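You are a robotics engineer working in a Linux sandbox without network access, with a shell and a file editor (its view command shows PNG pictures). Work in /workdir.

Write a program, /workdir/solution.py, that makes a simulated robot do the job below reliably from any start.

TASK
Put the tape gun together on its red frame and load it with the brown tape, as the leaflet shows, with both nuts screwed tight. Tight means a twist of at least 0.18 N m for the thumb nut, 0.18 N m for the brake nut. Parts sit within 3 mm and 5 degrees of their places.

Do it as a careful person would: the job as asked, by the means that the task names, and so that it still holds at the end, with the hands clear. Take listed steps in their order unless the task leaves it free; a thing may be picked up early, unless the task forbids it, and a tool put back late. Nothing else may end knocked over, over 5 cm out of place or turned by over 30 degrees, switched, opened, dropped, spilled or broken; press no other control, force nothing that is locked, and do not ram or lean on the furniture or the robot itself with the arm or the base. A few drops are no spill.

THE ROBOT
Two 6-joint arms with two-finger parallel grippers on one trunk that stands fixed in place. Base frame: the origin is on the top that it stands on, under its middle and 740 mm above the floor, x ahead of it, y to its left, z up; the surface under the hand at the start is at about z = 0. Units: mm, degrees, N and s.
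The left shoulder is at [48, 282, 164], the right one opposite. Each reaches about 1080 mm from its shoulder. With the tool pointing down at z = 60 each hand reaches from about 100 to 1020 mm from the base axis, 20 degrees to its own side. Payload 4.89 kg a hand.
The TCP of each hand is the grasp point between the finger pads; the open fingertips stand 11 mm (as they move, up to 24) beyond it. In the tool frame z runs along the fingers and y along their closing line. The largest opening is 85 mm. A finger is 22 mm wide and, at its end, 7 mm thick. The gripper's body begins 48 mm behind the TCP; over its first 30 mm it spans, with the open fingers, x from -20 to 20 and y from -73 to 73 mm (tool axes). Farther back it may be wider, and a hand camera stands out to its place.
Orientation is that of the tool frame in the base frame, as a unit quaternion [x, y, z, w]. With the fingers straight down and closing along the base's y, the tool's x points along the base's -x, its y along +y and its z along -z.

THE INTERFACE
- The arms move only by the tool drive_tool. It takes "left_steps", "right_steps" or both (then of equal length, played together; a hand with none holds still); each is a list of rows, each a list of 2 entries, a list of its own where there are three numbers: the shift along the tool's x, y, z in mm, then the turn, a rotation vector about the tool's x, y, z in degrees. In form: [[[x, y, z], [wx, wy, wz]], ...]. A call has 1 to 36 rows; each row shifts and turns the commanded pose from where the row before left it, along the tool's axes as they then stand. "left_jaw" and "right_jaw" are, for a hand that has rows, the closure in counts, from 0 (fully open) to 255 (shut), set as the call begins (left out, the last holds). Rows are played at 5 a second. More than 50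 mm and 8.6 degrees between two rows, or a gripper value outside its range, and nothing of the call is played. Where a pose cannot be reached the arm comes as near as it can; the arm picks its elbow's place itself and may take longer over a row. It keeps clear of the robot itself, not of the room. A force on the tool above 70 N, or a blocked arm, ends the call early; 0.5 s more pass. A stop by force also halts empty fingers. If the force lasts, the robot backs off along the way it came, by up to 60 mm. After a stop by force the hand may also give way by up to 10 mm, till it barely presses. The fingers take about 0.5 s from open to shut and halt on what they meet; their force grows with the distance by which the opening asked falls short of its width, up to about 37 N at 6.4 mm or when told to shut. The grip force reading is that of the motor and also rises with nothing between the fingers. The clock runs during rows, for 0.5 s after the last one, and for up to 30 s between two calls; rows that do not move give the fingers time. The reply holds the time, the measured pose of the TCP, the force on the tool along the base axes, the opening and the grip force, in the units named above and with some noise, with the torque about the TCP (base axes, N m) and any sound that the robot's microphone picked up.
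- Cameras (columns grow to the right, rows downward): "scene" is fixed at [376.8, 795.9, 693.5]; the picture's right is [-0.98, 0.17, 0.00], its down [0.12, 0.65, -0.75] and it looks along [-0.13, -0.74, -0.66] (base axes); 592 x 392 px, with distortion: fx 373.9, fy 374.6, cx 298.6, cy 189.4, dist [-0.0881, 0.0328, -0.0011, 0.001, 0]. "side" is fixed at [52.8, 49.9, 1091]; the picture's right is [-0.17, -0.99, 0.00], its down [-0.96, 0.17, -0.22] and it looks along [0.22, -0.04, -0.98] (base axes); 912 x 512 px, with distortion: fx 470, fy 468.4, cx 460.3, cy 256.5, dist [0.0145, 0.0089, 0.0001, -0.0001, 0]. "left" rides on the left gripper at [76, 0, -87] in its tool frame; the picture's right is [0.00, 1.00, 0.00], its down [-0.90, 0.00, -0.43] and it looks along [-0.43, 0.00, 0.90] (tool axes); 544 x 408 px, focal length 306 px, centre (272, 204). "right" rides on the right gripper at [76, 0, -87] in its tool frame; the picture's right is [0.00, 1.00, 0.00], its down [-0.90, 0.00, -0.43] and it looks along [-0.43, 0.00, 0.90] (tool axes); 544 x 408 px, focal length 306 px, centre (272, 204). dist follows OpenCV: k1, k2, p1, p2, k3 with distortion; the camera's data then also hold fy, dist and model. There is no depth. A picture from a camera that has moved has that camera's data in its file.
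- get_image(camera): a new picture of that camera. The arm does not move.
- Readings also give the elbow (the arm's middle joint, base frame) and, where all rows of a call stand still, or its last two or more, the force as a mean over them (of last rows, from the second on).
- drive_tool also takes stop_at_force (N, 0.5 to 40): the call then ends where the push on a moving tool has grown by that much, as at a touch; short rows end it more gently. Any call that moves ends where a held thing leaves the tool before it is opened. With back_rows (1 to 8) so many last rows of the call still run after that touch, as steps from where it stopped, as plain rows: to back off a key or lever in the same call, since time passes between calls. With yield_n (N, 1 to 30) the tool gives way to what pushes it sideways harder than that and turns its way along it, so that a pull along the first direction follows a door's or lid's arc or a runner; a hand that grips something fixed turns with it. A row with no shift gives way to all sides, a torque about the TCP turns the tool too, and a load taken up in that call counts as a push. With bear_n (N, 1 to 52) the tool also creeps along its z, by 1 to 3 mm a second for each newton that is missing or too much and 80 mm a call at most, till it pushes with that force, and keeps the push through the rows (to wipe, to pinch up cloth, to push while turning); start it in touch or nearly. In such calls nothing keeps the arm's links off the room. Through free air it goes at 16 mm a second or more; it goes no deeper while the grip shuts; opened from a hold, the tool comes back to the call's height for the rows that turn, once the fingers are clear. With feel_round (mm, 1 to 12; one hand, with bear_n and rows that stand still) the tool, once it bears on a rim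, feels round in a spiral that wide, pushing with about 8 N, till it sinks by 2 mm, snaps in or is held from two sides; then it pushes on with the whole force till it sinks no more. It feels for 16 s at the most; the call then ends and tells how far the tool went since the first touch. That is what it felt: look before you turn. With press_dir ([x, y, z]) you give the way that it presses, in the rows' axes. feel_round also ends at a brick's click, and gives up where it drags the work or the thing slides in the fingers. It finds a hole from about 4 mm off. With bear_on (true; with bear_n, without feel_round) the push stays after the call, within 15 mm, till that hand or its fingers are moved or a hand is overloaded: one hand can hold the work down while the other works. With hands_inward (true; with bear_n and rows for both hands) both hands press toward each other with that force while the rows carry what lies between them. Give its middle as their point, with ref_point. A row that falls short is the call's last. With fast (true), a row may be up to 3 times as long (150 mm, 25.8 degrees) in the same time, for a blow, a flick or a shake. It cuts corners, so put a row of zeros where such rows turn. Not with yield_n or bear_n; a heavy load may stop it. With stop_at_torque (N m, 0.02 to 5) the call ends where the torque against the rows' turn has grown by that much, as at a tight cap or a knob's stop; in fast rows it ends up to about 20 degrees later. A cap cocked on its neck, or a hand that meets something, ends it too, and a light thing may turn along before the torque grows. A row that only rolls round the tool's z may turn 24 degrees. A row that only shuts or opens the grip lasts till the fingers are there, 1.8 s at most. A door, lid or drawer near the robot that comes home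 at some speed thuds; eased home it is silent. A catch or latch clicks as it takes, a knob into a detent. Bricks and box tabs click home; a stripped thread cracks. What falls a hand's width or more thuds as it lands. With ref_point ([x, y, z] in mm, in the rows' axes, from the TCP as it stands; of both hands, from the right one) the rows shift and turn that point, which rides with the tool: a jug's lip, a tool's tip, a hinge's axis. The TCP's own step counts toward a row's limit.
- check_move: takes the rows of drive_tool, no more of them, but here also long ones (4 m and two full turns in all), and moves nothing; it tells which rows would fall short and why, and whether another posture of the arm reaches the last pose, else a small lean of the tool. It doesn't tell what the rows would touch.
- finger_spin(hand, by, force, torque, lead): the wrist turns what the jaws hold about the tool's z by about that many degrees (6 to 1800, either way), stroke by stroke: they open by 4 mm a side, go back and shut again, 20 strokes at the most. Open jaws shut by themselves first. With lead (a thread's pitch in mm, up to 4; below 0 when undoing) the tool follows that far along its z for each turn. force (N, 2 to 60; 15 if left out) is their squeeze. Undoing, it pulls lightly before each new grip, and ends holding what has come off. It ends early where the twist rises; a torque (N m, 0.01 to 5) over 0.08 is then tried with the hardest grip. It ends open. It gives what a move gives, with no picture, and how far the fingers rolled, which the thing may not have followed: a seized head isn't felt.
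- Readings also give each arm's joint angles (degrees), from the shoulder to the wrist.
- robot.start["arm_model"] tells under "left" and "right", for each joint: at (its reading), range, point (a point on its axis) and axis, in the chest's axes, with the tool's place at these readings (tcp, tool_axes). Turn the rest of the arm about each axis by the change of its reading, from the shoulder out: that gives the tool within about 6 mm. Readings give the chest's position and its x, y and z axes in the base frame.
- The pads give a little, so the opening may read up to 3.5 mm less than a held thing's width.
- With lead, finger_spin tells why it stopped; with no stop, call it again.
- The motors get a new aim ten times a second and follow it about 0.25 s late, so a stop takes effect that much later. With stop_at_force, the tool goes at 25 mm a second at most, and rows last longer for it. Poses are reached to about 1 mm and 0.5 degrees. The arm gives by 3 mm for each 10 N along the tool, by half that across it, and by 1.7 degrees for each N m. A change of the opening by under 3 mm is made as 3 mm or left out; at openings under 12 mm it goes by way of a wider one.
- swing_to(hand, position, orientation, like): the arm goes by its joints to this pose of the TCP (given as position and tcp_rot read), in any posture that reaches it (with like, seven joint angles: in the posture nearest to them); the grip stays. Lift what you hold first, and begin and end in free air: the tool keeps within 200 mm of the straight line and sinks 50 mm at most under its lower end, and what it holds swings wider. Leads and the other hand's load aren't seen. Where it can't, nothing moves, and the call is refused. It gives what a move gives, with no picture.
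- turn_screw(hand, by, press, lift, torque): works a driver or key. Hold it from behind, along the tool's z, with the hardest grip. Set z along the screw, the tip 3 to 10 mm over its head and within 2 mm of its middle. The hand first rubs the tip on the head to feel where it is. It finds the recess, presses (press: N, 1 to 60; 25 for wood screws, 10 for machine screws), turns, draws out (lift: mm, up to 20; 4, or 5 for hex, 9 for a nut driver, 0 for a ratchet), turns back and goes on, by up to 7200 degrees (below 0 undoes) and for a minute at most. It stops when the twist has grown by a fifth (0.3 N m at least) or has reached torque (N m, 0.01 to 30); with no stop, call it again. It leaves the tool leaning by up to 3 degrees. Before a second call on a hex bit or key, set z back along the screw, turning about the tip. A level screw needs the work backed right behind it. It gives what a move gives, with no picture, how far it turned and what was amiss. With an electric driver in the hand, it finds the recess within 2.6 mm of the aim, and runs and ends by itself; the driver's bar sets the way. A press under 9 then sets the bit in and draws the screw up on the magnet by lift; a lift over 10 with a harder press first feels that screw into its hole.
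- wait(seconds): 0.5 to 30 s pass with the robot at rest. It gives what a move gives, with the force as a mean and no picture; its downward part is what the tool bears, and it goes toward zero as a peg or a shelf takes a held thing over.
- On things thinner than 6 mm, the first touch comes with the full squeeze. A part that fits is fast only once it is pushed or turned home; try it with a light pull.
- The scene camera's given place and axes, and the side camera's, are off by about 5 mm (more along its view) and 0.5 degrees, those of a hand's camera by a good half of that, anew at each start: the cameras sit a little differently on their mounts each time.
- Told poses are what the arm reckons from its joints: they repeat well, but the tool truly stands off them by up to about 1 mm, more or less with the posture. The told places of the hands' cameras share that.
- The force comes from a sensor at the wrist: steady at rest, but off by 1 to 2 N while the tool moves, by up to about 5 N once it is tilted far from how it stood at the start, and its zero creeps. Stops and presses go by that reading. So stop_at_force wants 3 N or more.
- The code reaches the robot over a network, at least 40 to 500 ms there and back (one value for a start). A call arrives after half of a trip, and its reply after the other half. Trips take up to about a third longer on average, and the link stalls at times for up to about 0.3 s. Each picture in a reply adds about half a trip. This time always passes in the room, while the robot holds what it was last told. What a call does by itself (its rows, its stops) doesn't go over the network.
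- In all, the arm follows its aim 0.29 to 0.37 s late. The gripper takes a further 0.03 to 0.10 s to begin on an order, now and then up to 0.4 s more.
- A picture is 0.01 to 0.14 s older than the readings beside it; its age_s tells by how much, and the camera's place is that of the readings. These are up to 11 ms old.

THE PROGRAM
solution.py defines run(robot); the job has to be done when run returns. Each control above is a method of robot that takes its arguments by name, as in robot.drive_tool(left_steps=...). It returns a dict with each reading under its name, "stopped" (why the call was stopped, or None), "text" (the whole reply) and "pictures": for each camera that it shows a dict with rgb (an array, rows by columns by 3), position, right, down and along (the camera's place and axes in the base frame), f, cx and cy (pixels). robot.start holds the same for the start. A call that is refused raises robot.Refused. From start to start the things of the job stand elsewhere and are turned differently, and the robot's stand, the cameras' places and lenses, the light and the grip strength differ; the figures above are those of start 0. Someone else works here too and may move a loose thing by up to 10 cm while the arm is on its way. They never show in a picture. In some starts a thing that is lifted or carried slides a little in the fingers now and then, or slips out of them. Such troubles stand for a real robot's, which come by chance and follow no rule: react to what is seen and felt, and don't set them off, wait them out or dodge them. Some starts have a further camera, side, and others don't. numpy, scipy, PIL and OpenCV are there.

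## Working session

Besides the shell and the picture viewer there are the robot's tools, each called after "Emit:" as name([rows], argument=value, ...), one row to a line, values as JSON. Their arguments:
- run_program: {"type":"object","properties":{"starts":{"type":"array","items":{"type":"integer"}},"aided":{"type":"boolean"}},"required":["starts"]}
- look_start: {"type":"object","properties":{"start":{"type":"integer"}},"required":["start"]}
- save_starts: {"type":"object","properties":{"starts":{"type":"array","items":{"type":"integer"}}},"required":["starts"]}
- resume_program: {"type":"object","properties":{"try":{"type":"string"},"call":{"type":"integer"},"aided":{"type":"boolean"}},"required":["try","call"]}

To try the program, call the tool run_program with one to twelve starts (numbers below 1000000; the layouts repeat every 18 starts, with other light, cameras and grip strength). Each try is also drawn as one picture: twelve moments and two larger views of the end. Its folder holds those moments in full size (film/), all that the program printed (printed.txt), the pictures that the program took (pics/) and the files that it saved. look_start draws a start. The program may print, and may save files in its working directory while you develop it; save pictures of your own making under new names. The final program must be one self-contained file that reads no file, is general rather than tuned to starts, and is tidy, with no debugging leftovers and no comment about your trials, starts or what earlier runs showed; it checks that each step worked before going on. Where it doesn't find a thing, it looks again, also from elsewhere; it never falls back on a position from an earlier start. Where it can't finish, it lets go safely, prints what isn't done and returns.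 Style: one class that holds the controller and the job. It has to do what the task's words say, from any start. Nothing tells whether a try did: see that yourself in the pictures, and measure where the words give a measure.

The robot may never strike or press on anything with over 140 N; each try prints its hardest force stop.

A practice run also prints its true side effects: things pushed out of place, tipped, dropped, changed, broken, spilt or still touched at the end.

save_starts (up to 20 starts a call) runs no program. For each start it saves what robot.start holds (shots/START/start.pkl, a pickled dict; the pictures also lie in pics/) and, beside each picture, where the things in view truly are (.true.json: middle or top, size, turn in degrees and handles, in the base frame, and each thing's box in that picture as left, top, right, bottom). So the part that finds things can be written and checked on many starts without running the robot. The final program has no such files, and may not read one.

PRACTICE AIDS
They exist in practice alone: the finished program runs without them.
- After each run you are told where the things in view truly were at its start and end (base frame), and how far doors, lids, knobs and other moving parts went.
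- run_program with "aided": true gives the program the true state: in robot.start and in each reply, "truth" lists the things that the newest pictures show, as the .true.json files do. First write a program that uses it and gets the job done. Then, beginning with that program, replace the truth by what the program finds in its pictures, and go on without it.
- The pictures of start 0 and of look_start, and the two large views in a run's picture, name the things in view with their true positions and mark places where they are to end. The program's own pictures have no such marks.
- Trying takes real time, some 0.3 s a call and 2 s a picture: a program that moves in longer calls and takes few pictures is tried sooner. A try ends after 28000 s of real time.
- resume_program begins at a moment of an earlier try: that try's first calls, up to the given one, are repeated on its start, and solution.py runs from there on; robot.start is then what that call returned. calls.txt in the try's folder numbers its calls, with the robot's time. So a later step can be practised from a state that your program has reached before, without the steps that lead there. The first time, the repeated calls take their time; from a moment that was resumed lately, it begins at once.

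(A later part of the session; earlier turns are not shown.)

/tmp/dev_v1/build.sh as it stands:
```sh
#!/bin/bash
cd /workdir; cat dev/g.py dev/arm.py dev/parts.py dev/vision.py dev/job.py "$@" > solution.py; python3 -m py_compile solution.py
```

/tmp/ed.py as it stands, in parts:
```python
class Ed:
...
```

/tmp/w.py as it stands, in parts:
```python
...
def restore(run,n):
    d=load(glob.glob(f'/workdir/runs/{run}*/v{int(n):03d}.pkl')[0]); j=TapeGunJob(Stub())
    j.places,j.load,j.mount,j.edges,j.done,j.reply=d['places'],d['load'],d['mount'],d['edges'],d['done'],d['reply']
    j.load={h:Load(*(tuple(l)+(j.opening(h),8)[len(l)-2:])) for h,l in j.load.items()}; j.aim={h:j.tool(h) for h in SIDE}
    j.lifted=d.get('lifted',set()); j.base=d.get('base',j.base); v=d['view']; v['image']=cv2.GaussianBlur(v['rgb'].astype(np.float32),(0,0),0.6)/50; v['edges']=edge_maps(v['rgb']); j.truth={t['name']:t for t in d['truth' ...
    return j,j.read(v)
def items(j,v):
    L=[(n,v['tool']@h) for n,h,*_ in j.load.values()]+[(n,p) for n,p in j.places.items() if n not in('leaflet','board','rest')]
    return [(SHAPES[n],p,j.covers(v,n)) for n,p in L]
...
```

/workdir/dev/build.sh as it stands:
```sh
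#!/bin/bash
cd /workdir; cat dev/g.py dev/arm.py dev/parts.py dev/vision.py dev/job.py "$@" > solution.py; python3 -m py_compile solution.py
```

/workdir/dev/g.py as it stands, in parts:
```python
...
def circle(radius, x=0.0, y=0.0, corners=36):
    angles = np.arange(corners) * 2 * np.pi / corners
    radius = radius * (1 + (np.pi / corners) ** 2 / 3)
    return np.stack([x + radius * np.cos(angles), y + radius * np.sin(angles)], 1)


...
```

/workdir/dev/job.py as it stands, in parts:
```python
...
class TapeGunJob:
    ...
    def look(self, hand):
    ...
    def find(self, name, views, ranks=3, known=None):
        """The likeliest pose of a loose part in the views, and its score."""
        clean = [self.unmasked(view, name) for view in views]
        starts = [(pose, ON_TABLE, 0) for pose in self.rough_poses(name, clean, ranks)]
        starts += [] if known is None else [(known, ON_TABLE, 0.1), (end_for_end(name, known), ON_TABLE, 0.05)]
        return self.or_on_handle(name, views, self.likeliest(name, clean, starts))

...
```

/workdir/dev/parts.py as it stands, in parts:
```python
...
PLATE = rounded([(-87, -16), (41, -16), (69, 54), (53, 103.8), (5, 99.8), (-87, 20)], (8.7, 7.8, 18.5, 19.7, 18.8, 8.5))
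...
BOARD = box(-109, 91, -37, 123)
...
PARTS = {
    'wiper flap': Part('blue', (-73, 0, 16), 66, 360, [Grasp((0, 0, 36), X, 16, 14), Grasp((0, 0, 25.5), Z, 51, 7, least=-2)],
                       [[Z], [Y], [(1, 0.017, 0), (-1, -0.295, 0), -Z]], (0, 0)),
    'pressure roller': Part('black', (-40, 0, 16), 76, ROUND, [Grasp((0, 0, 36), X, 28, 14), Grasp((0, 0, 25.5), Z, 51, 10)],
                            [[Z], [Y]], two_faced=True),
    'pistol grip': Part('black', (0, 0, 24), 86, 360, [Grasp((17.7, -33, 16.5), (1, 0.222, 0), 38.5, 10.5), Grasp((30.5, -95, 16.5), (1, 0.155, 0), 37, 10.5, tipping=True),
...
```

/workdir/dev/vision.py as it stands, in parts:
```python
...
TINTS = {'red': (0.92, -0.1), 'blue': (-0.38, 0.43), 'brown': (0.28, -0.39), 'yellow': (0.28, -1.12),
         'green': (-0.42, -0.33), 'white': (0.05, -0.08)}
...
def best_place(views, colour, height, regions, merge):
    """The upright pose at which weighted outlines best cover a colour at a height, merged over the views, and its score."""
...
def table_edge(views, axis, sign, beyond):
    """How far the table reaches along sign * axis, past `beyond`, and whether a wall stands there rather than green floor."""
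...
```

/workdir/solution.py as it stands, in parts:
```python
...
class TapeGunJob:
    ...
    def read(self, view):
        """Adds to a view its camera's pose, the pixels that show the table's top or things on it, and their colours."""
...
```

Emit:
run_program(starts=[59,60,61,62,63,64,65,66,67,68,69,70])

```text
start 59: the program ran to its end; ended at 1479 s after 507 calls; force stops 0; side effects: none; picture: runs/029_start59/film.png
truly, at the start (base frame, mm): wiper flap middle [252.0, 137.0, 26.0], turned -101.0 degrees; pressure roller middle [170.0, 132.0, 26.0], turned 19.0 degrees; pistol grip middle [344.0, 314.0, 22.0], turned -76.0 degrees; cheek bar middle [330.0, 189.0, 14.0], turned -92.0 degrees; tape hub middle [229.0, -40.0, 26.0], turned -162.0 degrees; parcel tape middle [265.0, -300.0, 24.0], turned -22.0 degrees; brake disc middle [460.0, -227.0, 5.0], turned 34.0 degrees; thumb nut middle [158.0, 325.0, 8.0], turned 70.0 degrees; brake nut middle [371.0, -199.0, 8.0], turned 82.0 degrees; leaflet middle [634.0, 78.0, 133.0], turned -92.0 degrees; rib rest middle [330.0, 189.0, 6.0], turned -2.0 degrees; tape gun frame middle [431.0, -48.0, 52.0], turned -90.0 degrees
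truly, at the end (base frame, mm): wiper flap middle [408.0, 16.0, 42.0], turned -90.0 degrees; pressure roller middle [387.0, -18.0, 42.0], turned 31.0 degrees; pistol grip middle [334.0, -79.0, 46.0], turned -90.0 degrees; cheek bar middle [388.0, -36.0, 70.0], turned -89.0 degrees; tape hub middle [458.0, -93.0, 42.0], turned 179.0 degrees; parcel tape middle [457.0, -94.0, 43.0], turned -19.0 degrees; brake disc middle [458.0, -93.0, 73.0], turned 31.0 degrees; thumb nut middle [388.0, -59.0, 80.0], turned -126.0 degrees; brake nut middle [458.0, -93.0, 86.0], turned 30.0 degrees
Fitting the pistol grip: a part slipped out of the fingers.
Fitting the cheek bar: a part slipped out of the fingers.
done 9 time 1479.2 cpu 150

start 60: the simulator could not run this start; take another

start 61: the simulator could not run this start; take another

start 62: the program ran to its end; ended at 1324 s after 398 calls; force stops 0; side effects: none; picture: runs/029_start62/film.png
truly, at the start (base frame, mm): wiper flap middle [326.0, 127.0, 26.0], turned -175.0 degrees; pressure roller middle [86.0, 27.0, 26.0], turned -78.0 degrees; pistol grip middle [395.0, 328.0, 22.0], turned 37.0 degrees; cheek bar middle [460.0, 131.0, 14.0], turned -66.0 degrees; tape hub middle [234.0, -272.0, 26.0], turned 24.0 degrees; parcel tape middle [460.0, -459.0, 24.0], turned -66.0 degrees; brake disc middle [191.0, -62.0, 5.0], turned -73.0 degrees; thumb nut middle [319.0, 49.0, 8.0], turned -173.0 degrees; brake nut middle [331.0, -307.0, 8.0], turned 124.0 degrees; leaflet middle [630.0, -63.0, 133.0], turned -90.0 degrees; rib rest middle [460.0, 131.0, 6.0], turned 24.0 degrees; tape gun frame middle [431.0, -98.0, 52.0], turned -90.0 degrees
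truly, at the end (base frame, mm): wiper flap middle [409.0, -35.0, 42.0], turned -90.0 degrees; pressure roller middle [387.0, -69.0, 42.0], turned 164.0 degrees; pistol grip middle [333.0, -128.0, 46.0], turned -90.0 degrees; cheek bar middle [388.0, -84.0, 70.0], turned -90.0 degrees; tape hub middle [457.0, -143.0, 42.0], turned -2.0 degrees; parcel tape middle [458.0, -143.0, 43.0], turned 22.0 degrees; brake disc middle [457.0, -143.0, 73.0], turned -68.0 degrees; thumb nut middle [387.0, -109.0, 80.0], turned 98.0 degrees; brake nut middle [458.0, -143.0, 86.0], turned 34.0 degrees
done 9 time 1323.4 cpu 111

start 63: the program ran to its end; ended at 1151 s after 387 calls; force stops 0; side effects: none; picture: runs/029_start63/film.png
truly, at the start (base frame, mm): wiper flap middle [258.0, 84.0, 26.0], turned 98.0 degrees; pressure roller middle [333.0, 317.0, 26.0], turned 97.0 degrees; pistol grip middle [107.0, 182.0, 22.0], turned -173.0 degrees; cheek bar middle [349.0, 142.0, 14.0], turned -96.0 degrees; tape hub middle [207.0, -233.0, 26.0], turned -110.0 degrees; parcel tape middle [294.0, -409.0, 24.0], turned 146.0 degrees; brake disc middle [308.0, -212.0, 5.0], turned -108.0 degrees; thumb nut middle [259.0, 224.0, 8.0], turned 88.0 degrees; brake nut middle [377.0, -217.0, 8.0], turned -137.0 degrees; leaflet middle [531.0, 11.0, 133.0], turned -88.0 degrees; tape gun frame middle [331.0, -48.0, 52.0], turned -90.0 degrees; rib rest middle [349.0, 142.0, 6.0], turned -6.0 degrees
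truly, at the end (base frame, mm): wiper flap middle [309.0, 16.0, 42.0], turned -90.0 degrees; pressure roller middle [287.0, -18.0, 42.0], turned 116.0 degrees; pistol grip middle [233.0, -78.0, 46.0], turned -90.0 degrees; cheek bar middle [288.0, -35.0, 70.0], turned -90.0 degrees; tape hub middle [357.0, -94.0, 42.0], turned -90.0 degrees; parcel tape middle [357.0, -93.0, 43.0], turned 145.0 degrees; brake disc middle [357.0, -94.0, 73.0], turned -93.0 degrees; thumb nut middle [287.0, -58.0, 80.0], turned -18.0 degrees; brake nut middle [357.0, -93.0, 86.0], turned 171.0 degrees
done 9 time 1151.4 cpu 114

start 64: the program ran to its end; ended at 1232 s after 415 calls; force stops 0; side effects: none; picture: runs/029_start64/film.png
truly, at the start (base frame, mm): wiper flap middle [269.0, 28.0, 26.0], turned 47.0 degrees; pressure roller middle [285.0, 116.0, 26.0], turned 1.0 degrees; pistol grip middle [269.0, 259.0, 22.0], turned 7.0 degrees; cheek bar middle [453.0, 154.0, 14.0], turned -79.0 degrees; tape hub middle [584.0, -280.0, 26.0], turned 87.0 degrees; parcel tape middle [352.0, -420.0, 24.0], turned -53.0 degrees; brake disc middle [308.0, -176.0, 5.0], turned 148.0 degrees; thumb nut middle [244.0, -65.0, 8.0], turned -34.0 degrees; brake nut middle [227.0, -417.0, 8.0], turned -3.0 degrees; leaflet middle [632.0, 2.0, 133.0], turned -90.0 degrees; tape gun frame middle [431.0, -48.0, 52.0], turned -90.0 degrees; rib rest middle [453.0, 154.0, 6.0], turned 11.0 degrees
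truly, at the end (base frame, mm): wiper flap middle [410.0, 16.0, 42.0], turned -92.0 degrees; pressure roller middle [387.0, -17.0, 42.0], turned -43.0 degrees; pistol grip middle [333.0, -77.0, 46.0], turned -91.0 degrees; cheek bar middle [388.0, -34.0, 70.0], turned -90.0 degrees; tape hub middle [457.0, -94.0, 42.0], turned 90.0 degrees; parcel tape middle [456.0, -94.0, 43.0], turned -99.0 degrees; brake disc middle [456.0, -94.0, 73.0], turned 162.0 degrees; thumb nut middle [387.0, -58.0, 80.0], turned -80.0 degrees; brake nut middle [457.0, -93.0, 86.0], turned 36.0 degrees
Fitting the brake nut: the hand cannot go down to the brake nut.
done 9 time 1231.6 cpu 112

start 65: the program ran to its end; ended at 1281 s after 390 calls; force stops 0; side effects: none; picture: runs/029_start65/film.png
truly, at the start (base frame, mm): wiper flap middle [276.0, 212.0, 26.0], turned 127.0 degrees; pressure roller middle [67.0, 274.0, 26.0], turned 115.0 degrees; pistol grip middle [328.0, 341.0, 22.0], turned -69.0 degrees; cheek bar middle [367.0, 141.0, 14.0], turned -62.0 degrees; tape hub middle [135.0, -52.0, 26.0], turned -163.0 degrees; parcel tape middle [437.0, -380.0, 24.0], turned 119.0 degrees; brake disc middle [208.0, -286.0, 5.0], turned 131.0 degrees; thumb nut middle [273.0, -167.0, 8.0], turned 120.0 degrees; brake nut middle [337.0, -241.0, 8.0], turned -98.0 degrees; leaflet middle [582.0, 2.0, 133.0], turned -90.0 degrees; rib rest middle [367.0, 141.0, 6.0], turned 28.0 degrees; tape gun frame middle [381.0, -48.0, 52.0], turned -90.0 degrees
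truly, at the end (base frame, mm): wiper flap middle [359.0, 16.0, 42.0], turned -90.0 degrees; pressure roller middle [337.0, -19.0, 42.0], turned 141.0 degrees; pistol grip middle [284.0, -79.0, 46.0], turned -89.0 degrees; cheek bar middle [338.0, -35.0, 70.0], turned -89.0 degrees; tape hub middle [408.0, -92.0, 42.0], turned 91.0 degrees; parcel tape middle [408.0, -92.0, 43.0], turned 168.0 degrees; brake disc middle [408.0, -92.0, 73.0], turned 162.0 degrees; thumb nut middle [338.0, -59.0, 80.0], turned 56.0 degrees; brake nut middle [408.0, -93.0, 86.0], turned -167.0 degrees
done 9 time 1280.9 cpu 113

start 66: the program ran to its end; ended at 1240 s after 432 calls; force stops 0; side effects: none; picture: runs/029_start66/film.png
truly, at the start (base frame, mm): wiper flap middle [348.0, 240.0, 26.0], turned -148.0 degrees; pressure roller middle [279.0, 134.0, 26.0], turned -72.0 degrees; pistol grip middle [474.0, 415.0, 22.0], turned -13.0 degrees; cheek bar middle [467.0, 257.0, 14.0], turned -99.0 degrees; tape hub middle [208.0, -149.0, 26.0], turned 58.0 degrees; parcel tape middle [514.0, -288.0, 24.0], turned -78.0 degrees; brake disc middle [508.0, -145.0, 5.0], turned 68.0 degrees; thumb nut middle [263.0, -49.0, 8.0], turned 79.0 degrees; brake nut middle [212.0, -359.0, 8.0], turned -95.0 degrees; leaflet middle [640.0, 113.0, 133.0], turned -89.0 degrees; rib rest middle [467.0, 257.0, 6.0], turned -9.0 degrees; tape gun frame middle [431.0, 2.0, 52.0], turned -90.0 degrees
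truly, at the end (base frame, mm): wiper flap middle [411.0, 67.0, 42.0], turned -90.0 degrees; pressure roller middle [388.0, 32.0, 42.0], turned -46.0 degrees; pistol grip middle [334.0, -26.0, 46.0], turned -91.0 degrees; cheek bar middle [389.0, 16.0, 70.0], turned -90.0 degrees; tape hub middle [458.0, -43.0, 42.0], turned 89.0 degrees; parcel tape middle [458.0, -43.0, 43.0], turned -78.0 degrees; brake disc middle [457.0, -43.0, 73.0], turned 84.0 degrees; thumb nut middle [388.0, -7.0, 80.0], turned 55.0 degrees; brake nut middle [458.0, -43.0, 86.0], turned -94.0 degrees
Fitting the brake disc: the fingers did not close on the brake disc as they should.
done 9 time 1239.6 cpu 115

start 67: the simulator could not run this start; take another

start 68: the program ran to its end; ended at 1340 s after 446 calls; force stops 0; side effects: none; picture: runs/029_start68/film.png
truly, at the start (base frame, mm): wiper flap middle [128.0, 30.0, 26.0], turned 83.0 degrees; pressure roller middle [250.0, 87.0, 26.0], turned 100.0 degrees; pistol grip middle [304.0, 384.0, 22.0], turned 80.0 degrees; cheek bar middle [429.0, 210.0, 14.0], turned -70.0 degrees; tape hub middle [283.0, -232.0, 26.0], turned 1.0 degrees; parcel tape middle [398.0, -407.0, 24.0], turned -41.0 degrees; brake disc middle [202.0, -372.0, 5.0], turned 18.0 degrees; thumb nut middle [189.0, -42.0, 8.0], turned 115.0 degrees; brake nut middle [584.0, -242.0, 8.0], turned 56.0 degrees; leaflet middle [634.0, 40.0, 133.0], turned -87.0 degrees; tape gun frame middle [431.0, 2.0, 52.0], turned -90.0 degrees; rib rest middle [429.0, 210.0, 6.0], turned 20.0 degrees
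truly, at the end (base frame, mm): wiper flap middle [409.0, 66.0, 42.0], turned -90.0 degrees; pressure roller middle [387.0, 32.0, 42.0], turned 115.0 degrees; pistol grip middle [333.0, -28.0, 46.0], turned -90.0 degrees; cheek bar middle [388.0, 16.0, 70.0], turned -90.0 degrees; tape hub middle [457.0, -42.0, 42.0], turned 0.0 degrees; parcel tape middle [456.0, -42.0, 43.0], turned -51.0 degrees; brake disc middle [457.0, -42.0, 73.0], turned 93.0 degrees; thumb nut middle [387.0, -7.0, 80.0], turned 32.0 degrees; brake nut middle [457.0, -42.0, 86.0], turned 20.0 degrees
Fitting the parcel tape: a part slipped out of the fingers.
done 9 time 1340.2 cpu 135

start 69: the program ran to its end; ended at 1218 s after 403 calls; force stops 0; side effects: none; picture: runs/029_start69/film.png
truly, at the start (base frame, mm): wiper flap middle [133.0, 22.0, 26.0], turned -23.0 degrees; pressure roller middle [277.0, 260.0, 26.0], turned -149.0 degrees; pistol grip middle [478.0, 392.0, 22.0], turned 74.0 degrees; cheek bar middle [421.0, 159.0, 14.0], turned -67.0 degrees; tape hub middle [299.0, -296.0, 26.0], turned 129.0 degrees; parcel tape middle [498.0, -349.0, 24.0], turned -35.0 degrees; brake disc middle [412.0, -458.0, 5.0], turned -48.0 degrees; thumb nut middle [129.0, 153.0, 8.0], turned -103.0 degrees; brake nut middle [439.0, -216.0, 8.0], turned 126.0 degrees; leaflet middle [637.0, -6.0, 133.0], turned -91.0 degrees; rib rest middle [421.0, 159.0, 6.0], turned 23.0 degrees; tape gun frame middle [431.0, -48.0, 52.0], turned -90.0 degrees
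truly, at the end (base frame, mm): wiper flap middle [412.0, 16.0, 42.0], turned -91.0 degrees; pressure roller middle [389.0, -18.0, 42.0], turned -131.0 degrees; pistol grip middle [334.0, -76.0, 46.0], turned -91.0 degrees; cheek bar middle [389.0, -34.0, 70.0], turned -91.0 degrees; tape hub middle [457.0, -93.0, 42.0], turned 179.0 degrees; parcel tape middle [457.0, -93.0, 43.0], turned 7.0 degrees; brake disc middle [457.0, -93.0, 73.0], turned 12.0 degrees; thumb nut middle [388.0, -57.0, 80.0], turned -167.0 degrees; brake nut middle [457.0, -94.0, 86.0], turned 52.0 degrees
done 9 time 1218.2 cpu 110

start 70: the program ran to its end; ended at 1275 s after 388 calls; force stops 0; side effects: none; picture: runs/029_start70/film.png
truly, at the start (base frame, mm): wiper flap middle [376.0, 32.0, 26.0], turned -84.0 degrees; pressure roller middle [376.0, 248.0, 26.0], turned 118.0 degrees; pistol grip middle [151.0, 265.0, 22.0], turned -145.0 degrees; cheek bar middle [311.0, 125.0, 14.0], turned -85.0 degrees; tape hub middle [110.0, -250.0, 26.0], turned -98.0 degrees; parcel tape middle [392.0, -381.0, 24.0], turned 143.0 degrees; brake disc middle [197.0, -67.0, 5.0], turned -99.0 degrees; thumb nut middle [160.0, 27.0, 8.0], turned -173.0 degrees; brake nut middle [116.0, -117.0, 8.0], turned -158.0 degrees; leaflet middle [525.0, -71.0, 133.0], turned -90.0 degrees; rib rest middle [311.0, 125.0, 6.0], turned 5.0 degrees; tape gun frame middle [331.0, -98.0, 52.0], turned -90.0 degrees
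truly, at the end (base frame, mm): wiper flap middle [309.0, -35.0, 42.0], turned -90.0 degrees; pressure roller middle [287.0, -69.0, 42.0], turned 50.0 degrees; pistol grip middle [233.0, -128.0, 46.0], turned -90.0 degrees; cheek bar middle [288.0, -85.0, 70.0], turned -90.0 degrees; tape hub middle [357.0, -143.0, 42.0], turned 0.0 degrees; parcel tape middle [357.0, -143.0, 43.0], turned -170.0 degrees; brake disc middle [357.0, -143.0, 73.0], turned -87.0 degrees; thumb nut middle [287.0, -109.0, 80.0], turned 87.0 degrees; brake nut middle [357.0, -144.0, 86.0], turned 99.0 degrees
done 9 time 1274.8 cpu 115
```

```bash
cd /workdir; ls -d runs/029*; for s in 60 61 67; do ls runs/029_start$s 2>/dev/null | head -3; tail -2 runs/029_start$s/log.txt 2>/dev/null | cut -c1-150; done; grep -B9 -A8 "did not close" runs/029_start66/log.txt | grep -v "move_frame\|approach\|obstacle" | cut -c1-150 | head -16; grep -B5 -A4 "cannot go down" runs/029_start64/log.txt | grep -v "move_frame\|approach\|obstacle" | cut -c1-220; grep -h "rolled" runs/029*/log.txt | grep -c "torque asked"; grep -h "heard" runs/029*/log.txt | sed 's/.*heard/heard/' | sort | uniq -c
```

```text
runs/029_start59
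runs/029_start60
runs/029_start61
runs/029_start62
runs/029_start63
runs/029_start64
runs/029_start65
runs/029_start66
runs/029_start67
runs/029_start68
runs/029_start69
runs/029_start70
log.txt
pics
printed.txt
  52    76   look v011 right <284.3 -83.6 191.6 y39.9 t0.2> w85.1
  56    82   look v012 right <276.0 -112.7 192.9 y120.0 t15.0> w85.1
log.txt
pics
printed.txt
  50    80   look v010 right <405.4 13.7 192.6 y-40.0 t15.1> w85.2
  54    88   look v011 right <435.5 17.3 191.8 y40.0 t0.3> w85.2
log.txt
pics
printed.txt
  38    41 calibrate right [4] ...
  44    55   look v009 right <373.6 -32.1 192.8 y-120.1 t14.9> w85.3
 324   848     choose brake disc False -> Plan(25 right w32 o54 at<459.5 -41.0 92.6 y31.0 t0.0>)
 331   865     look v051 right <507.5 -145.1 115.9 y60.0 t0.1> w84.4
 331   865       find brake disc (view) -> (<507.6 -145.0 -0.0 y-0.0 t0.0> 1.67)
 331   865     sight brake disc view -> True
 331   865   pick_up brake disc Plan(25 right w32 o54 at<459.5 -41.0 92.6 y31.0 t0.0>) ...
 335   878     lower right <507.6 -145.0 24.8 y60.0 t0.0> -> 0.25
 337   883   pick_up brake disc Plan(25 right w32 o54 at<459.5 -41.0 92.6 y31.0 t0.0>) RAISED the fingers did not close on the brake disc as they shou
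 338   886     choose brake disc -> Plan(26 left w32 o54 at<459.5 -41.0 92.6 y-44.0 t0.0>)
 338   886     choose brake disc False -> Plan(26 left w32 o54 at<459.5 -41.0 92.6 y-44.0 t0.0>)
 345   900     look v052 left <508.3 -145.2 116.3 y-105.0 t0.2> w84.8
 345   900       find brake disc (view) -> (<565.0 -178.9 0.0 y1.0 t0.0> 1.68)
 345   900     sight brake disc view -> True
 345   900     choose brake disc False -> Plan(24 left w32 o54 at<459.5 -41.0 92.6 y-44.0 t0.0>)
 357   951       find brake nut (view) -> (<227.1 -416.5 0.0 y-1.2 t0.0> 1.44)
 357   951     sight brake nut view -> True
 357   951   pick_up brake nut Plan(35 left w36 o58 at<457.6 -93.2 104.8 y-46.1 t0.0>) ...
 358   951    ! check_move left None FNone wNone left hand would fall short: row 4 (row 4: the arm would meet the robot's body; short by 13.0 mm and 0.0 degrees; another posture of the arm reaches the last pose)
 358   951   pick_up brake nut Plan(35 left w36 o58 at<457.6 -93.2 104.8 y-46.1 t0.0>) RAISED the hand cannot go down to the brake nut
 358   951     choose brake nut -> Plan(37 left w36 o58 at<457.6 -93.2 104.8 y-46.1 t0.0>)
 358   951     choose brake nut False -> Plan(37 left w36 o58 at<457.6 -93.2 104.8 y-46.1 t0.0>)
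18
```

View /workdir/runs/029_start66/film.png

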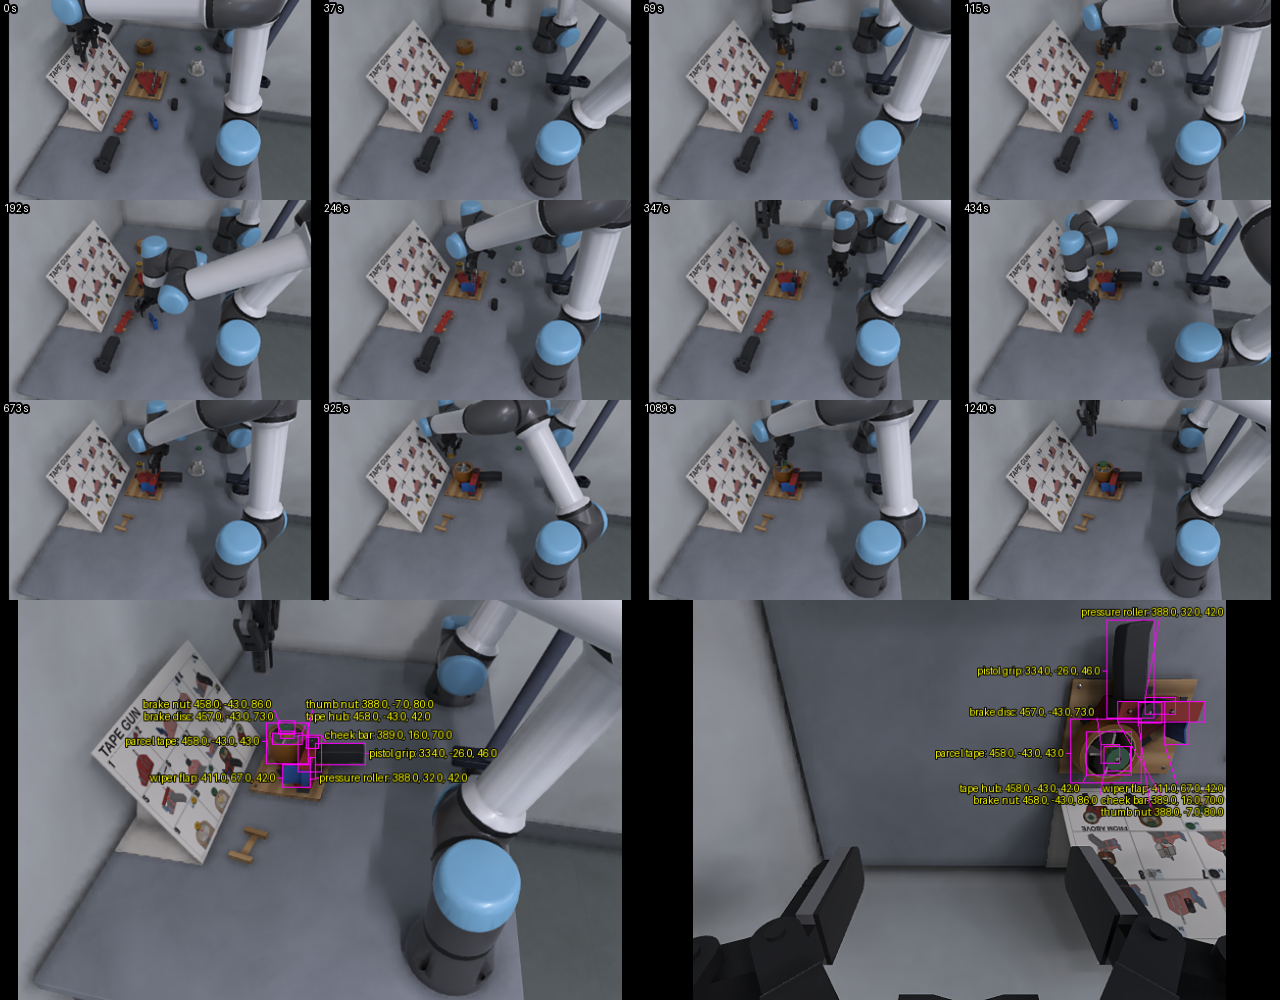

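```bash
cd /workdir; for s in 60 61 67; do echo $s; ls -la --time-style=full-iso runs/029_start$s | awk '{print $5,$7,$9}' | tail -n +4 | sed -n '1,3p;$p'; cat runs/029_start$s/printed.txt; ls runs/029_start$s/pics | tail -1; done; for s in 59 62 63 64 65 66 68 69 70; do stat -c "$s %y" runs/029_start$s/v011.pkl runs/029_start$s/log.txt | cut -c1-2,14-22 | tr '\n' ' '; echo; done; free -m; df -h /workdir | tail -1; du -sh runs
```

```text
60
4096 10:14:09.590608268 .link
815 10:14:04.016732848 log.txt
4096 10:14:09.586608268 pics
686725 10:14:04.016732848 v012.pkl
074_right.png
61
4096 10:14:10.402608303 .link
744 10:14:05.670608103 log.txt
4096 10:14:05.138406660 pics
686686 10:14:05.670608103 v011.pkl
068_right.png
67
4096 10:23:58.801980941 .link
611 10:14:09.551537416 log.txt
4096 10:14:09.327357556 pics
686686 10:14:09.551537416 v009.pkl
052_right.png
59 10:14:05 59 10:58:37 
62 10:24:02 62 10:55:01 
63 10:14:02 63 10:52:51 
64 10:14:05 64 10:54:33 
65 10:14:03 65 10:54:19 
66 10:24:10 66 10:53:58 
68 10:13:51 68 10:54:18 
69 10:24:11 69 10:54:35 
70 10:24:15 70 10:54:59 
               total        used        free      shared  buff/cache   available
Mem:            3984         326        3706          13         150        3657
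Swap:              0           0           0
/dev/vda        252G  6.0G   76G   8% /
4.5G	runs
```

```bash
cd /workdir; dmesg 2>/dev/null | grep -i "oom\|killed" | tail -3 | cut -c1-200; cat /tmp/w.py | head -20; cat > /tmp/m.py <<'EOF'
import sys,resource; sys.path.insert(0,'/tmp')
from w import *
rss=lambda: resource.getrusage(0).ru_maxrss//1024
print('base',rss())
V=[restore('029_start63',str(n)) for n in range(1,14)]; v=V[0][1]; j=restore('029_start63','20')[0]
print({k:(str(a.dtype),a.nbytes//1000) for k,a in {**v,**v['colours']}.items() if isinstance(a,np.ndarray) and a.nbytes>1e5}); print('views',rss())
views=[x for _,x in V[:8]]
best_place(views,'red',16,[(PLATE,1),(BOARD,-1)],np.ma.mean); print(rss()); table_edge(views,0,1,500); print(rss())
for n in PARTS:
    j.places.pop(n,None); p,s=j.find(n,views,ranks=1); print(n,p[:2,3].round(1),round(s,3),end='; ')
print(rss())
EOF
python3 /tmp/m.py
```

```text
import sys; sys.path.insert(0,'/workdir/dev')
from lib import *
def restore(run,n):
    d=load(glob.glob(f'/workdir/runs/{run}*/v{int(n):03d}.pkl')[0]); j=TapeGunJob(Stub())
    j.places,j.load,j.mount,j.edges,j.done,j.reply=d['places'],d['load'],d['mount'],d['edges'],d['done'],d['reply']
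    j.load={h:Load(*(tuple(l)+(j.opening(h),8)[len(l)-2:])) for h,l in j.load.items()}; j.aim={h:j.tool(h) for h in SIDE}
    j.lifted=d.get('lifted',set()); j.base=d.get('base',j.base); v=d['view']; v['image']=cv2.GaussianBlur(v['rgb'].astype(np.float32),(0,0),0.6)/50; v['edges']=edge_maps(v['rgb']); j.truth={t['name']:t for t in d['truth'] or []}
    return j,j.read(v)
def items(j,v):
    L=[(n,v['tool']@h) for n,h,*_ in j.load.values()]+[(n,p) for n,p in j.places.items() if n not in('leaflet','board','rest')]
    return [(SHAPES[n],p,j.covers(v,n)) for n,p in L]
if __name__=='__main__':
    mode,cols=sys.argv[1],int(sys.argv[2]); out=[]
    for a in sys.argv[3:]:
        if ':' in a: run,a=a.split(':')
        j,v=restore(run,a)
        im=overlay(v,[]) if mode=='raw' else overlay(v,items(j,v)) if mode=='full' else overlay(v,items(j,v)[:1],400,45)
        cv2.putText(im,a,(4,16),0,.6,(255,255,0),1); out.append(im)
    tile(out,cols,'/workdir/pics/a.png')
base 92
{'rgb': ('uint8', 665), 'image': ('float32', 2663), 'edges': ('float32', 7102), 'free': ('bool', 221), 'red': ('float32', 887), 'blue': ('float32', 887), 'brown': ('float32', 887), 'yellow': ('float32', 887), 'green': ('float32', 887), 'white': ('float32', 887), 'black': ('float32', 887), 'any': ('float32', 887), 'look': ('float32', 2663)}
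views 424
424
457
wiper flap [280.3  84.9] 1.179; pressure roller [332.1 313.9] 1.395; pistol grip [133.  127.5] 1.043; cheek bar [347.4 116.2] 1.56; thumb nut [258.3 220.3] 1.281; tape hub [ 207.4 -227.9] 1.677; parcel tape [ 294.7 -404.6] 1.523; brake disc [ 308.6 -207.4] 1.557; brake nut [ 377.8 -213.6] 1.465; 457
```

```bash
cd /workdir; cat > /tmp/e.py <<'EOF'
import sys; sys.path.insert(0,'/tmp')
from ed import Ed
V=Ed('vision.py')
V('''    found = {name: np.clip(2 - 3 * norm(tint - shade, axis=2) / np.hypot(*shade), 0, 1).astype(np.float32)
             for name, shade in TINTS.items()}
''','''    found = {name: np.clip(2 - 3 * norm(tint - np.float32(shade), axis=2) / norm(np.float32(shade)), 0, 1)
             for name, shade in TINTS.items()}
''')
V('''    found['look'] = look
    return found
''','''    return {'look': look.astype(np.float16), **{name: np.uint8(255 * layer + 0.5) for name, layer in found.items()}}
''')
V('''"""How well each pixel shows each colour, measured against the table top, which fills most of `bench`."""''',
  '''"""Each pixel's light and tint, and how well (to 255) it shows each colour, against the table top that fills most of `bench`."""''')
V('''    shown, best = merge(np.ma.masked_array(maps, seen == 0), axis=0)''','''    shown, best = merge(np.ma.masked_array(maps / 255, seen == 0), axis=0)''')
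V("shown = view['colours'][colour][window]\n","shown = view['colours'][colour][window] / 255\n")
V("(view['colours'][colour] > 0.5)","(view['colours'][colour] > 127)")
V('''    slopes = np.array([[np.abs(x * cos + y * sin).mean(2) for x, y in (fine, coarse)]
                       for cos, sin in circle(1, corners=16)[:8].astype(np.float32)])
    sharp = slopes[:, 0] - slopes[:, 1] - 0.5 * np.roll(slopes[:, 0], 4, 0)
    return np.array([cv2.GaussianBlur(cv2.dilate(np.clip(layer / 0.035, 0, 1), np.ones((3, 3))), (0, 0), 0.8) for layer in sharp])
''','''
    def slope(gradient, cos, sin):
        return np.abs(gradient[0] * cos + gradient[1] * sin).mean(2)

    maps = []
    for cos, sin in circle(1, corners=16)[:8].astype(np.float32):
        sharp = np.clip((slope(fine, cos, sin) - slope(coarse, cos, sin) - 0.5 * slope(fine, -sin, cos)) / 0.035, 0, 1)
        maps.append(np.uint8(255 * cv2.GaussianBlur(cv2.dilate(sharp, np.ones((3, 3))), (0, 0), 0.8) + 0.5))
    return np.array(maps)
''')
V('"""How well each pixel shows a sharp edge, for','"""How well (to 255) each pixel shows a sharp edge, for')
V("(view['edges'][direction[:, None], rows, columns].T * weight)","(view['edges'][direction[:, None], rows, columns].T / 255 * weight)")
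L=Ed('log.py')
L("round(_tm.process_time()-t))","round(_tm.process_time()-t),'MB',__import__('resource').getrusage(0).ru_maxrss//1024)")
EOF
python3 /tmp/e.py; dev/build.sh dev/log.py; grep -n "solution\|exec" dev/lib.py | head -3; python3 /tmp/m.py; awk 'length>140' dev/g.py dev/arm.py dev/parts.py dev/vision.py dev/job.py | wc -l;  awk 'length>130' dev/g.py dev/arm.py dev/parts.py dev/vision.py dev/job.py | wc -l;  awk 'length>120' dev/g.py dev/arm.py dev/parts.py dev/vision.py dev/job.py | wc -l; which black ruff yapf autopep8 pyflakes flake8 pylint
```

```text
3:exec(''.join(open('/workdir/dev/'+f).read() for f in ('g.py','arm.py','parts.py','vision.py','job.py')))
base 92
{'rgb': ('uint8', 665), 'image': ('float32', 2663), 'edges': ('uint8', 1775), 'free': ('bool', 221), 'look': ('float16', 1331), 'red': ('uint8', 221), 'blue': ('uint8', 221), 'brown': ('uint8', 221), 'yellow': ('uint8', 221), 'green': ('uint8', 221), 'white': ('uint8', 221), 'black': ('uint8', 221), 'any': ('uint8', 221)}
views 237
239
299
wiper flap [280.3  84.9] 1.179; pressure roller [332.1 313.9] 1.395; pistol grip [133.  127.5] 1.043; cheek bar [347.4 116.2] 1.56; thumb nut [258.3 220.3] 1.281; tape hub [ 207.4 -227.9] 1.677; parcel tape [ 294.7 -404.6] 1.524; brake disc [ 308.6 -207.4] 1.558; brake nut [ 377.8 -213.6] 1.465; 299
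6
36
92which: no black in (/usr/local/sbin:/usr/local/bin:/usr/sbin:/usr/bin:/sbin:/bin)
which: no ruff in (/usr/local/sbin:/usr/local/bin:/usr/sbin:/usr/bin:/sbin:/bin)
which: no yapf in (/usr/local/sbin:/usr/local/bin:/usr/sbin:/usr/bin:/sbin:/bin)
which: no autopep8 in (/usr/local/sbin:/usr/local/bin:/usr/sbin:/usr/bin:/sbin:/bin)
which: no pyflakes in (/usr/local/sbin:/usr/local/bin:/usr/sbin:/usr/bin:/sbin:/bin)
which: no flake8 in (/usr/local/sbin:/usr/local/bin:/usr/sbin:/usr/bin:/sbin:/bin)
which: no pylint in (/usr/local/sbin:/usr/local/bin:/usr/sbin:/usr/bin:/sbin:/bin)
```

```bash
cd /workdir; for f in g arm parts vision job; do awk -v f=$f 'length>130 {print f":"NR": "$0}' dev/$f.py; done; dev/build.sh; python3 - <<'EOF'
import ast,collections,re
src=open('/workdir/solution.py').read(); t=ast.parse(src)
words=collections.Counter(re.findall(r'[A-Za-z_]\w*',src))
defs=[n.name for n in ast.walk(t) if isinstance(n,(ast.FunctionDef,ast.ClassDef))]+[n.id for n in ast.walk(t) if isinstance(n,ast.Name) and isinstance(n.ctx,ast.Store) and n.id.isupper()]
print('unused',[d for d in defs if words[d]<2])
for f in ast.walk(t):
    if isinstance(f,ast.FunctionDef):
        st={n.id for n in ast.walk(f) if isinstance(n,ast.Name) and isinstance(n.ctx,ast.Store)}|{a.arg for a in f.args.args}
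        ld={n.id for n in ast.walk(f) if isinstance(n,ast.Name) and isinstance(n.ctx,ast.Load)}
        u=st-ld-{'_','self'}
        if u: print(f.name,u)
print(len(src.split('\n')))
EOF
```

```text
arm:69:     yaw, pitch, lean = np.degrees([np.arctan2(-pose[1, 0], -pose[0, 0]), np.arcsin(pose[2, 0]), np.arctan2(-pose[2, 1], -pose[2, 2])])
parts:27:     return loft((box(-x, x, -y, y), 3), (box(-x, x, -y, y), 44), (box(-min(x, 33.2), min(x, 33.2), -min(y, 33.2), min(y, 33.2)), 51), use='ts')
parts:41:     'wiper flap': model(prism(box(-8, 8, -8, 8), 0, 51), mark(box(-4.4, 4.4, -4.4, 4.4), 51), mark(box(-4.4, 4.4, -4.4, 4.4), 0, -1.0),
parts:59: # The pads close along `axis` on a `point` of the part, where it is `width` wide, and reach from `least` to `depth` past that point.
parts:75:     'pistol grip': Part('black', (0, 0, 24), 86, 360, [Grasp((17.7, -33, 16.5), (1, 0.222, 0), 38.5, 10.5), Grasp((30.5, -95, 16.5), (1, 0.155, 0), 37, 10.5, tipping=True),
parts:83:     'tape hub': Part('white', (35, 70, 16), 92, 90, [Grasp((0, 0, 40), (1, 1, 0), 27, 14, pitch=0), Grasp((18.7, 18.7, 36), (1, -1, 0), 55.6, 12)],
parts:94: LEAFLET_FRONT = [(box(-210, 210, 0, 50), 1), (box(-210, 210, -14, -2), -0.5), (box(210, 240, 0, 25), -0.4), (box(-240, -210, 0, 25), -0.4)]
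parts:123:     rests = [(rank, twin[:3, :3] @ unit(np.asarray(up, float))) for rank, ups in enumerate(PARTS[name].rests) for up in ups for twin in twins(name)]
parts:133:     """The tool's pose in a part's frame, pitched when the part is at `end` and clear of the ground at both poses, if there is one."""
vision:33:     """Each pixel's light and tint, and how well (to 255) it shows each colour, against the table top that fills most of `bench`."""
vision:57:     return [cv2.remap(layer.astype(np.float32), pixels, None, cv2.INTER_NEAREST) for layer in (view['colours'][colour], view['free'])]
vision:78:     looks, seen = (np.moveaxis(np.array(layers), 1 + axis, 0)[::sign] for layers in zip(*(from_above(view, 'look') for view in views)))
job:10:                      [(-10, 350, 400, -50, 20, 0), (-20, 400, 400, 90, 10, 0), (-50, 450, 420, -20, 25, 0), (-10, 380, 400, -110, 10, 0)]], float)
job:13: # How far the jaws open to let go and how far the frame may shift in its cradle (mm), the nuts' twist (N m), and the goes at each part.
job:18: ON_TABLE, ANYHOW, ON_PIN, ON_POST = (8, 8, 0.06, 0.01, 0.01, 12), (6, 6, 5, 8, 8, 10), (1, 1, 3, 1.5, 1.5, 4), (1, 1, 0.3, 0.3, 0.3, 4)
job:88:             poses = [step for start, end in zip([self.aim[hand], *corners], corners) for step in straight(start, end, 3, gently=False)]
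job:116:         spare += [(distance - sign * balls[..., axis] - balls[..., 3]).min(1) - 22 for axis, sign, distance, wall in self.edges if wall]
job:153:             for share, height in itertools.chain(*(itertools.product(chunk, (low, low + 45)) for chunk in np.array_split(shares, 2))):
job:163:             yield [start, at(start, self.random.choice((start[2], via[2]))), via, at(goal, self.random.choice((goal[2], via[2]))), goal]
job:243:         return [(view['fingers'], seen @ view['tool'])] + [(SHAPES[other]['solids'], seen @ pose) for other, pose in things.items()]
job:313:             held_up = height == 0 or (name, height) == ('cheek bar', 12) or self.gaps(np.array([[[*point[:2], height, 0]]]), (name,))[0] < 8
job:437:         views = far_views + self.views_from(hand, [poses[round(share * (len(poses) - 1))] for share in np.linspace(0, 1, 5) if poses])
job:481:         fits = [self.refine('frame', views, start, ANYHOW, (10, 8, 10, 8, 6, 4, 3, 2, 1.5)) for start in (self.places['frame'], cradle, *starts)]
job:485:         seated = tilt_of(frame) < 1.2 and abs(frame[2, 3] - cradle[2, 3]) < 1.8 and shift_of(FRAME, frame, cradle) < FRAME_PLAY + 2
job:493:         fits = [self.refine('frame', [view], self.places['frame'], IN_CRADLE, reaches) for reaches in ((3, 2, 1.5), (8, 6, 4, 3, 2, 1.5))]
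job:506:         """Finds a loose part in a close view and tells whether it shows; one view will do for a part that lies plainly or has not moved."""
job:523:             if name != but and norm(seen_at[:3, 3]) < 420 and shown > 0.7 * whole and contrast(clean, shape, pose, COLOURS[name])[1] > 0.6:
job:574:         loaded = self.bulk(hand, np.array([raised(pose, height) for pose in poses for height in (0, 12, 26, 55, 100)]), openings[1])
job:610:                         costs_there[key] = self.station_costs(hand, places @ pose, (grasp.width + RELEASE, grasp.width), name, solid=False)
job:613:                     cost = here[k] + costs_there[key].min() + 0.6 * slant + 1.8 * (22 - margin) + 30 * order ** 0.5 + 25 * holes_hidden
job:614:                     plans.append(Plan(cost, hand, twin @ pose, grasp.width, opening, places[costs_there[key].argmin()] @ inverse(twin)))
job:635:         """Sets of places on the table for a part with a direction up, each with pitches of the hand to try; upright hands first."""
job:678:         """A loose part that has to be set aside because it keeps the hands from this one, or this one would touch it or shut it in."""
job:757:         best = np.argmax([value - 0.1 * (k > 0) - 0.01 * shift_of(shape, fits[k][0], tool @ held) for k, value in enumerate(worth)])
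job:870:         poses = np.array([upright(x, y, z + fingertip(0) + 3, yaw) @ POINTING_DOWN for x, y, z in spots for yaw in range(0, 360, 15)])
job:885:         worth = 3 * np.minimum(self.gaps(soon, (name,)), 0) + self.gaps(after, (name, 'board')) + self.random.normal(0, 4, len(shifts))
unused ['__init__']
1737
```

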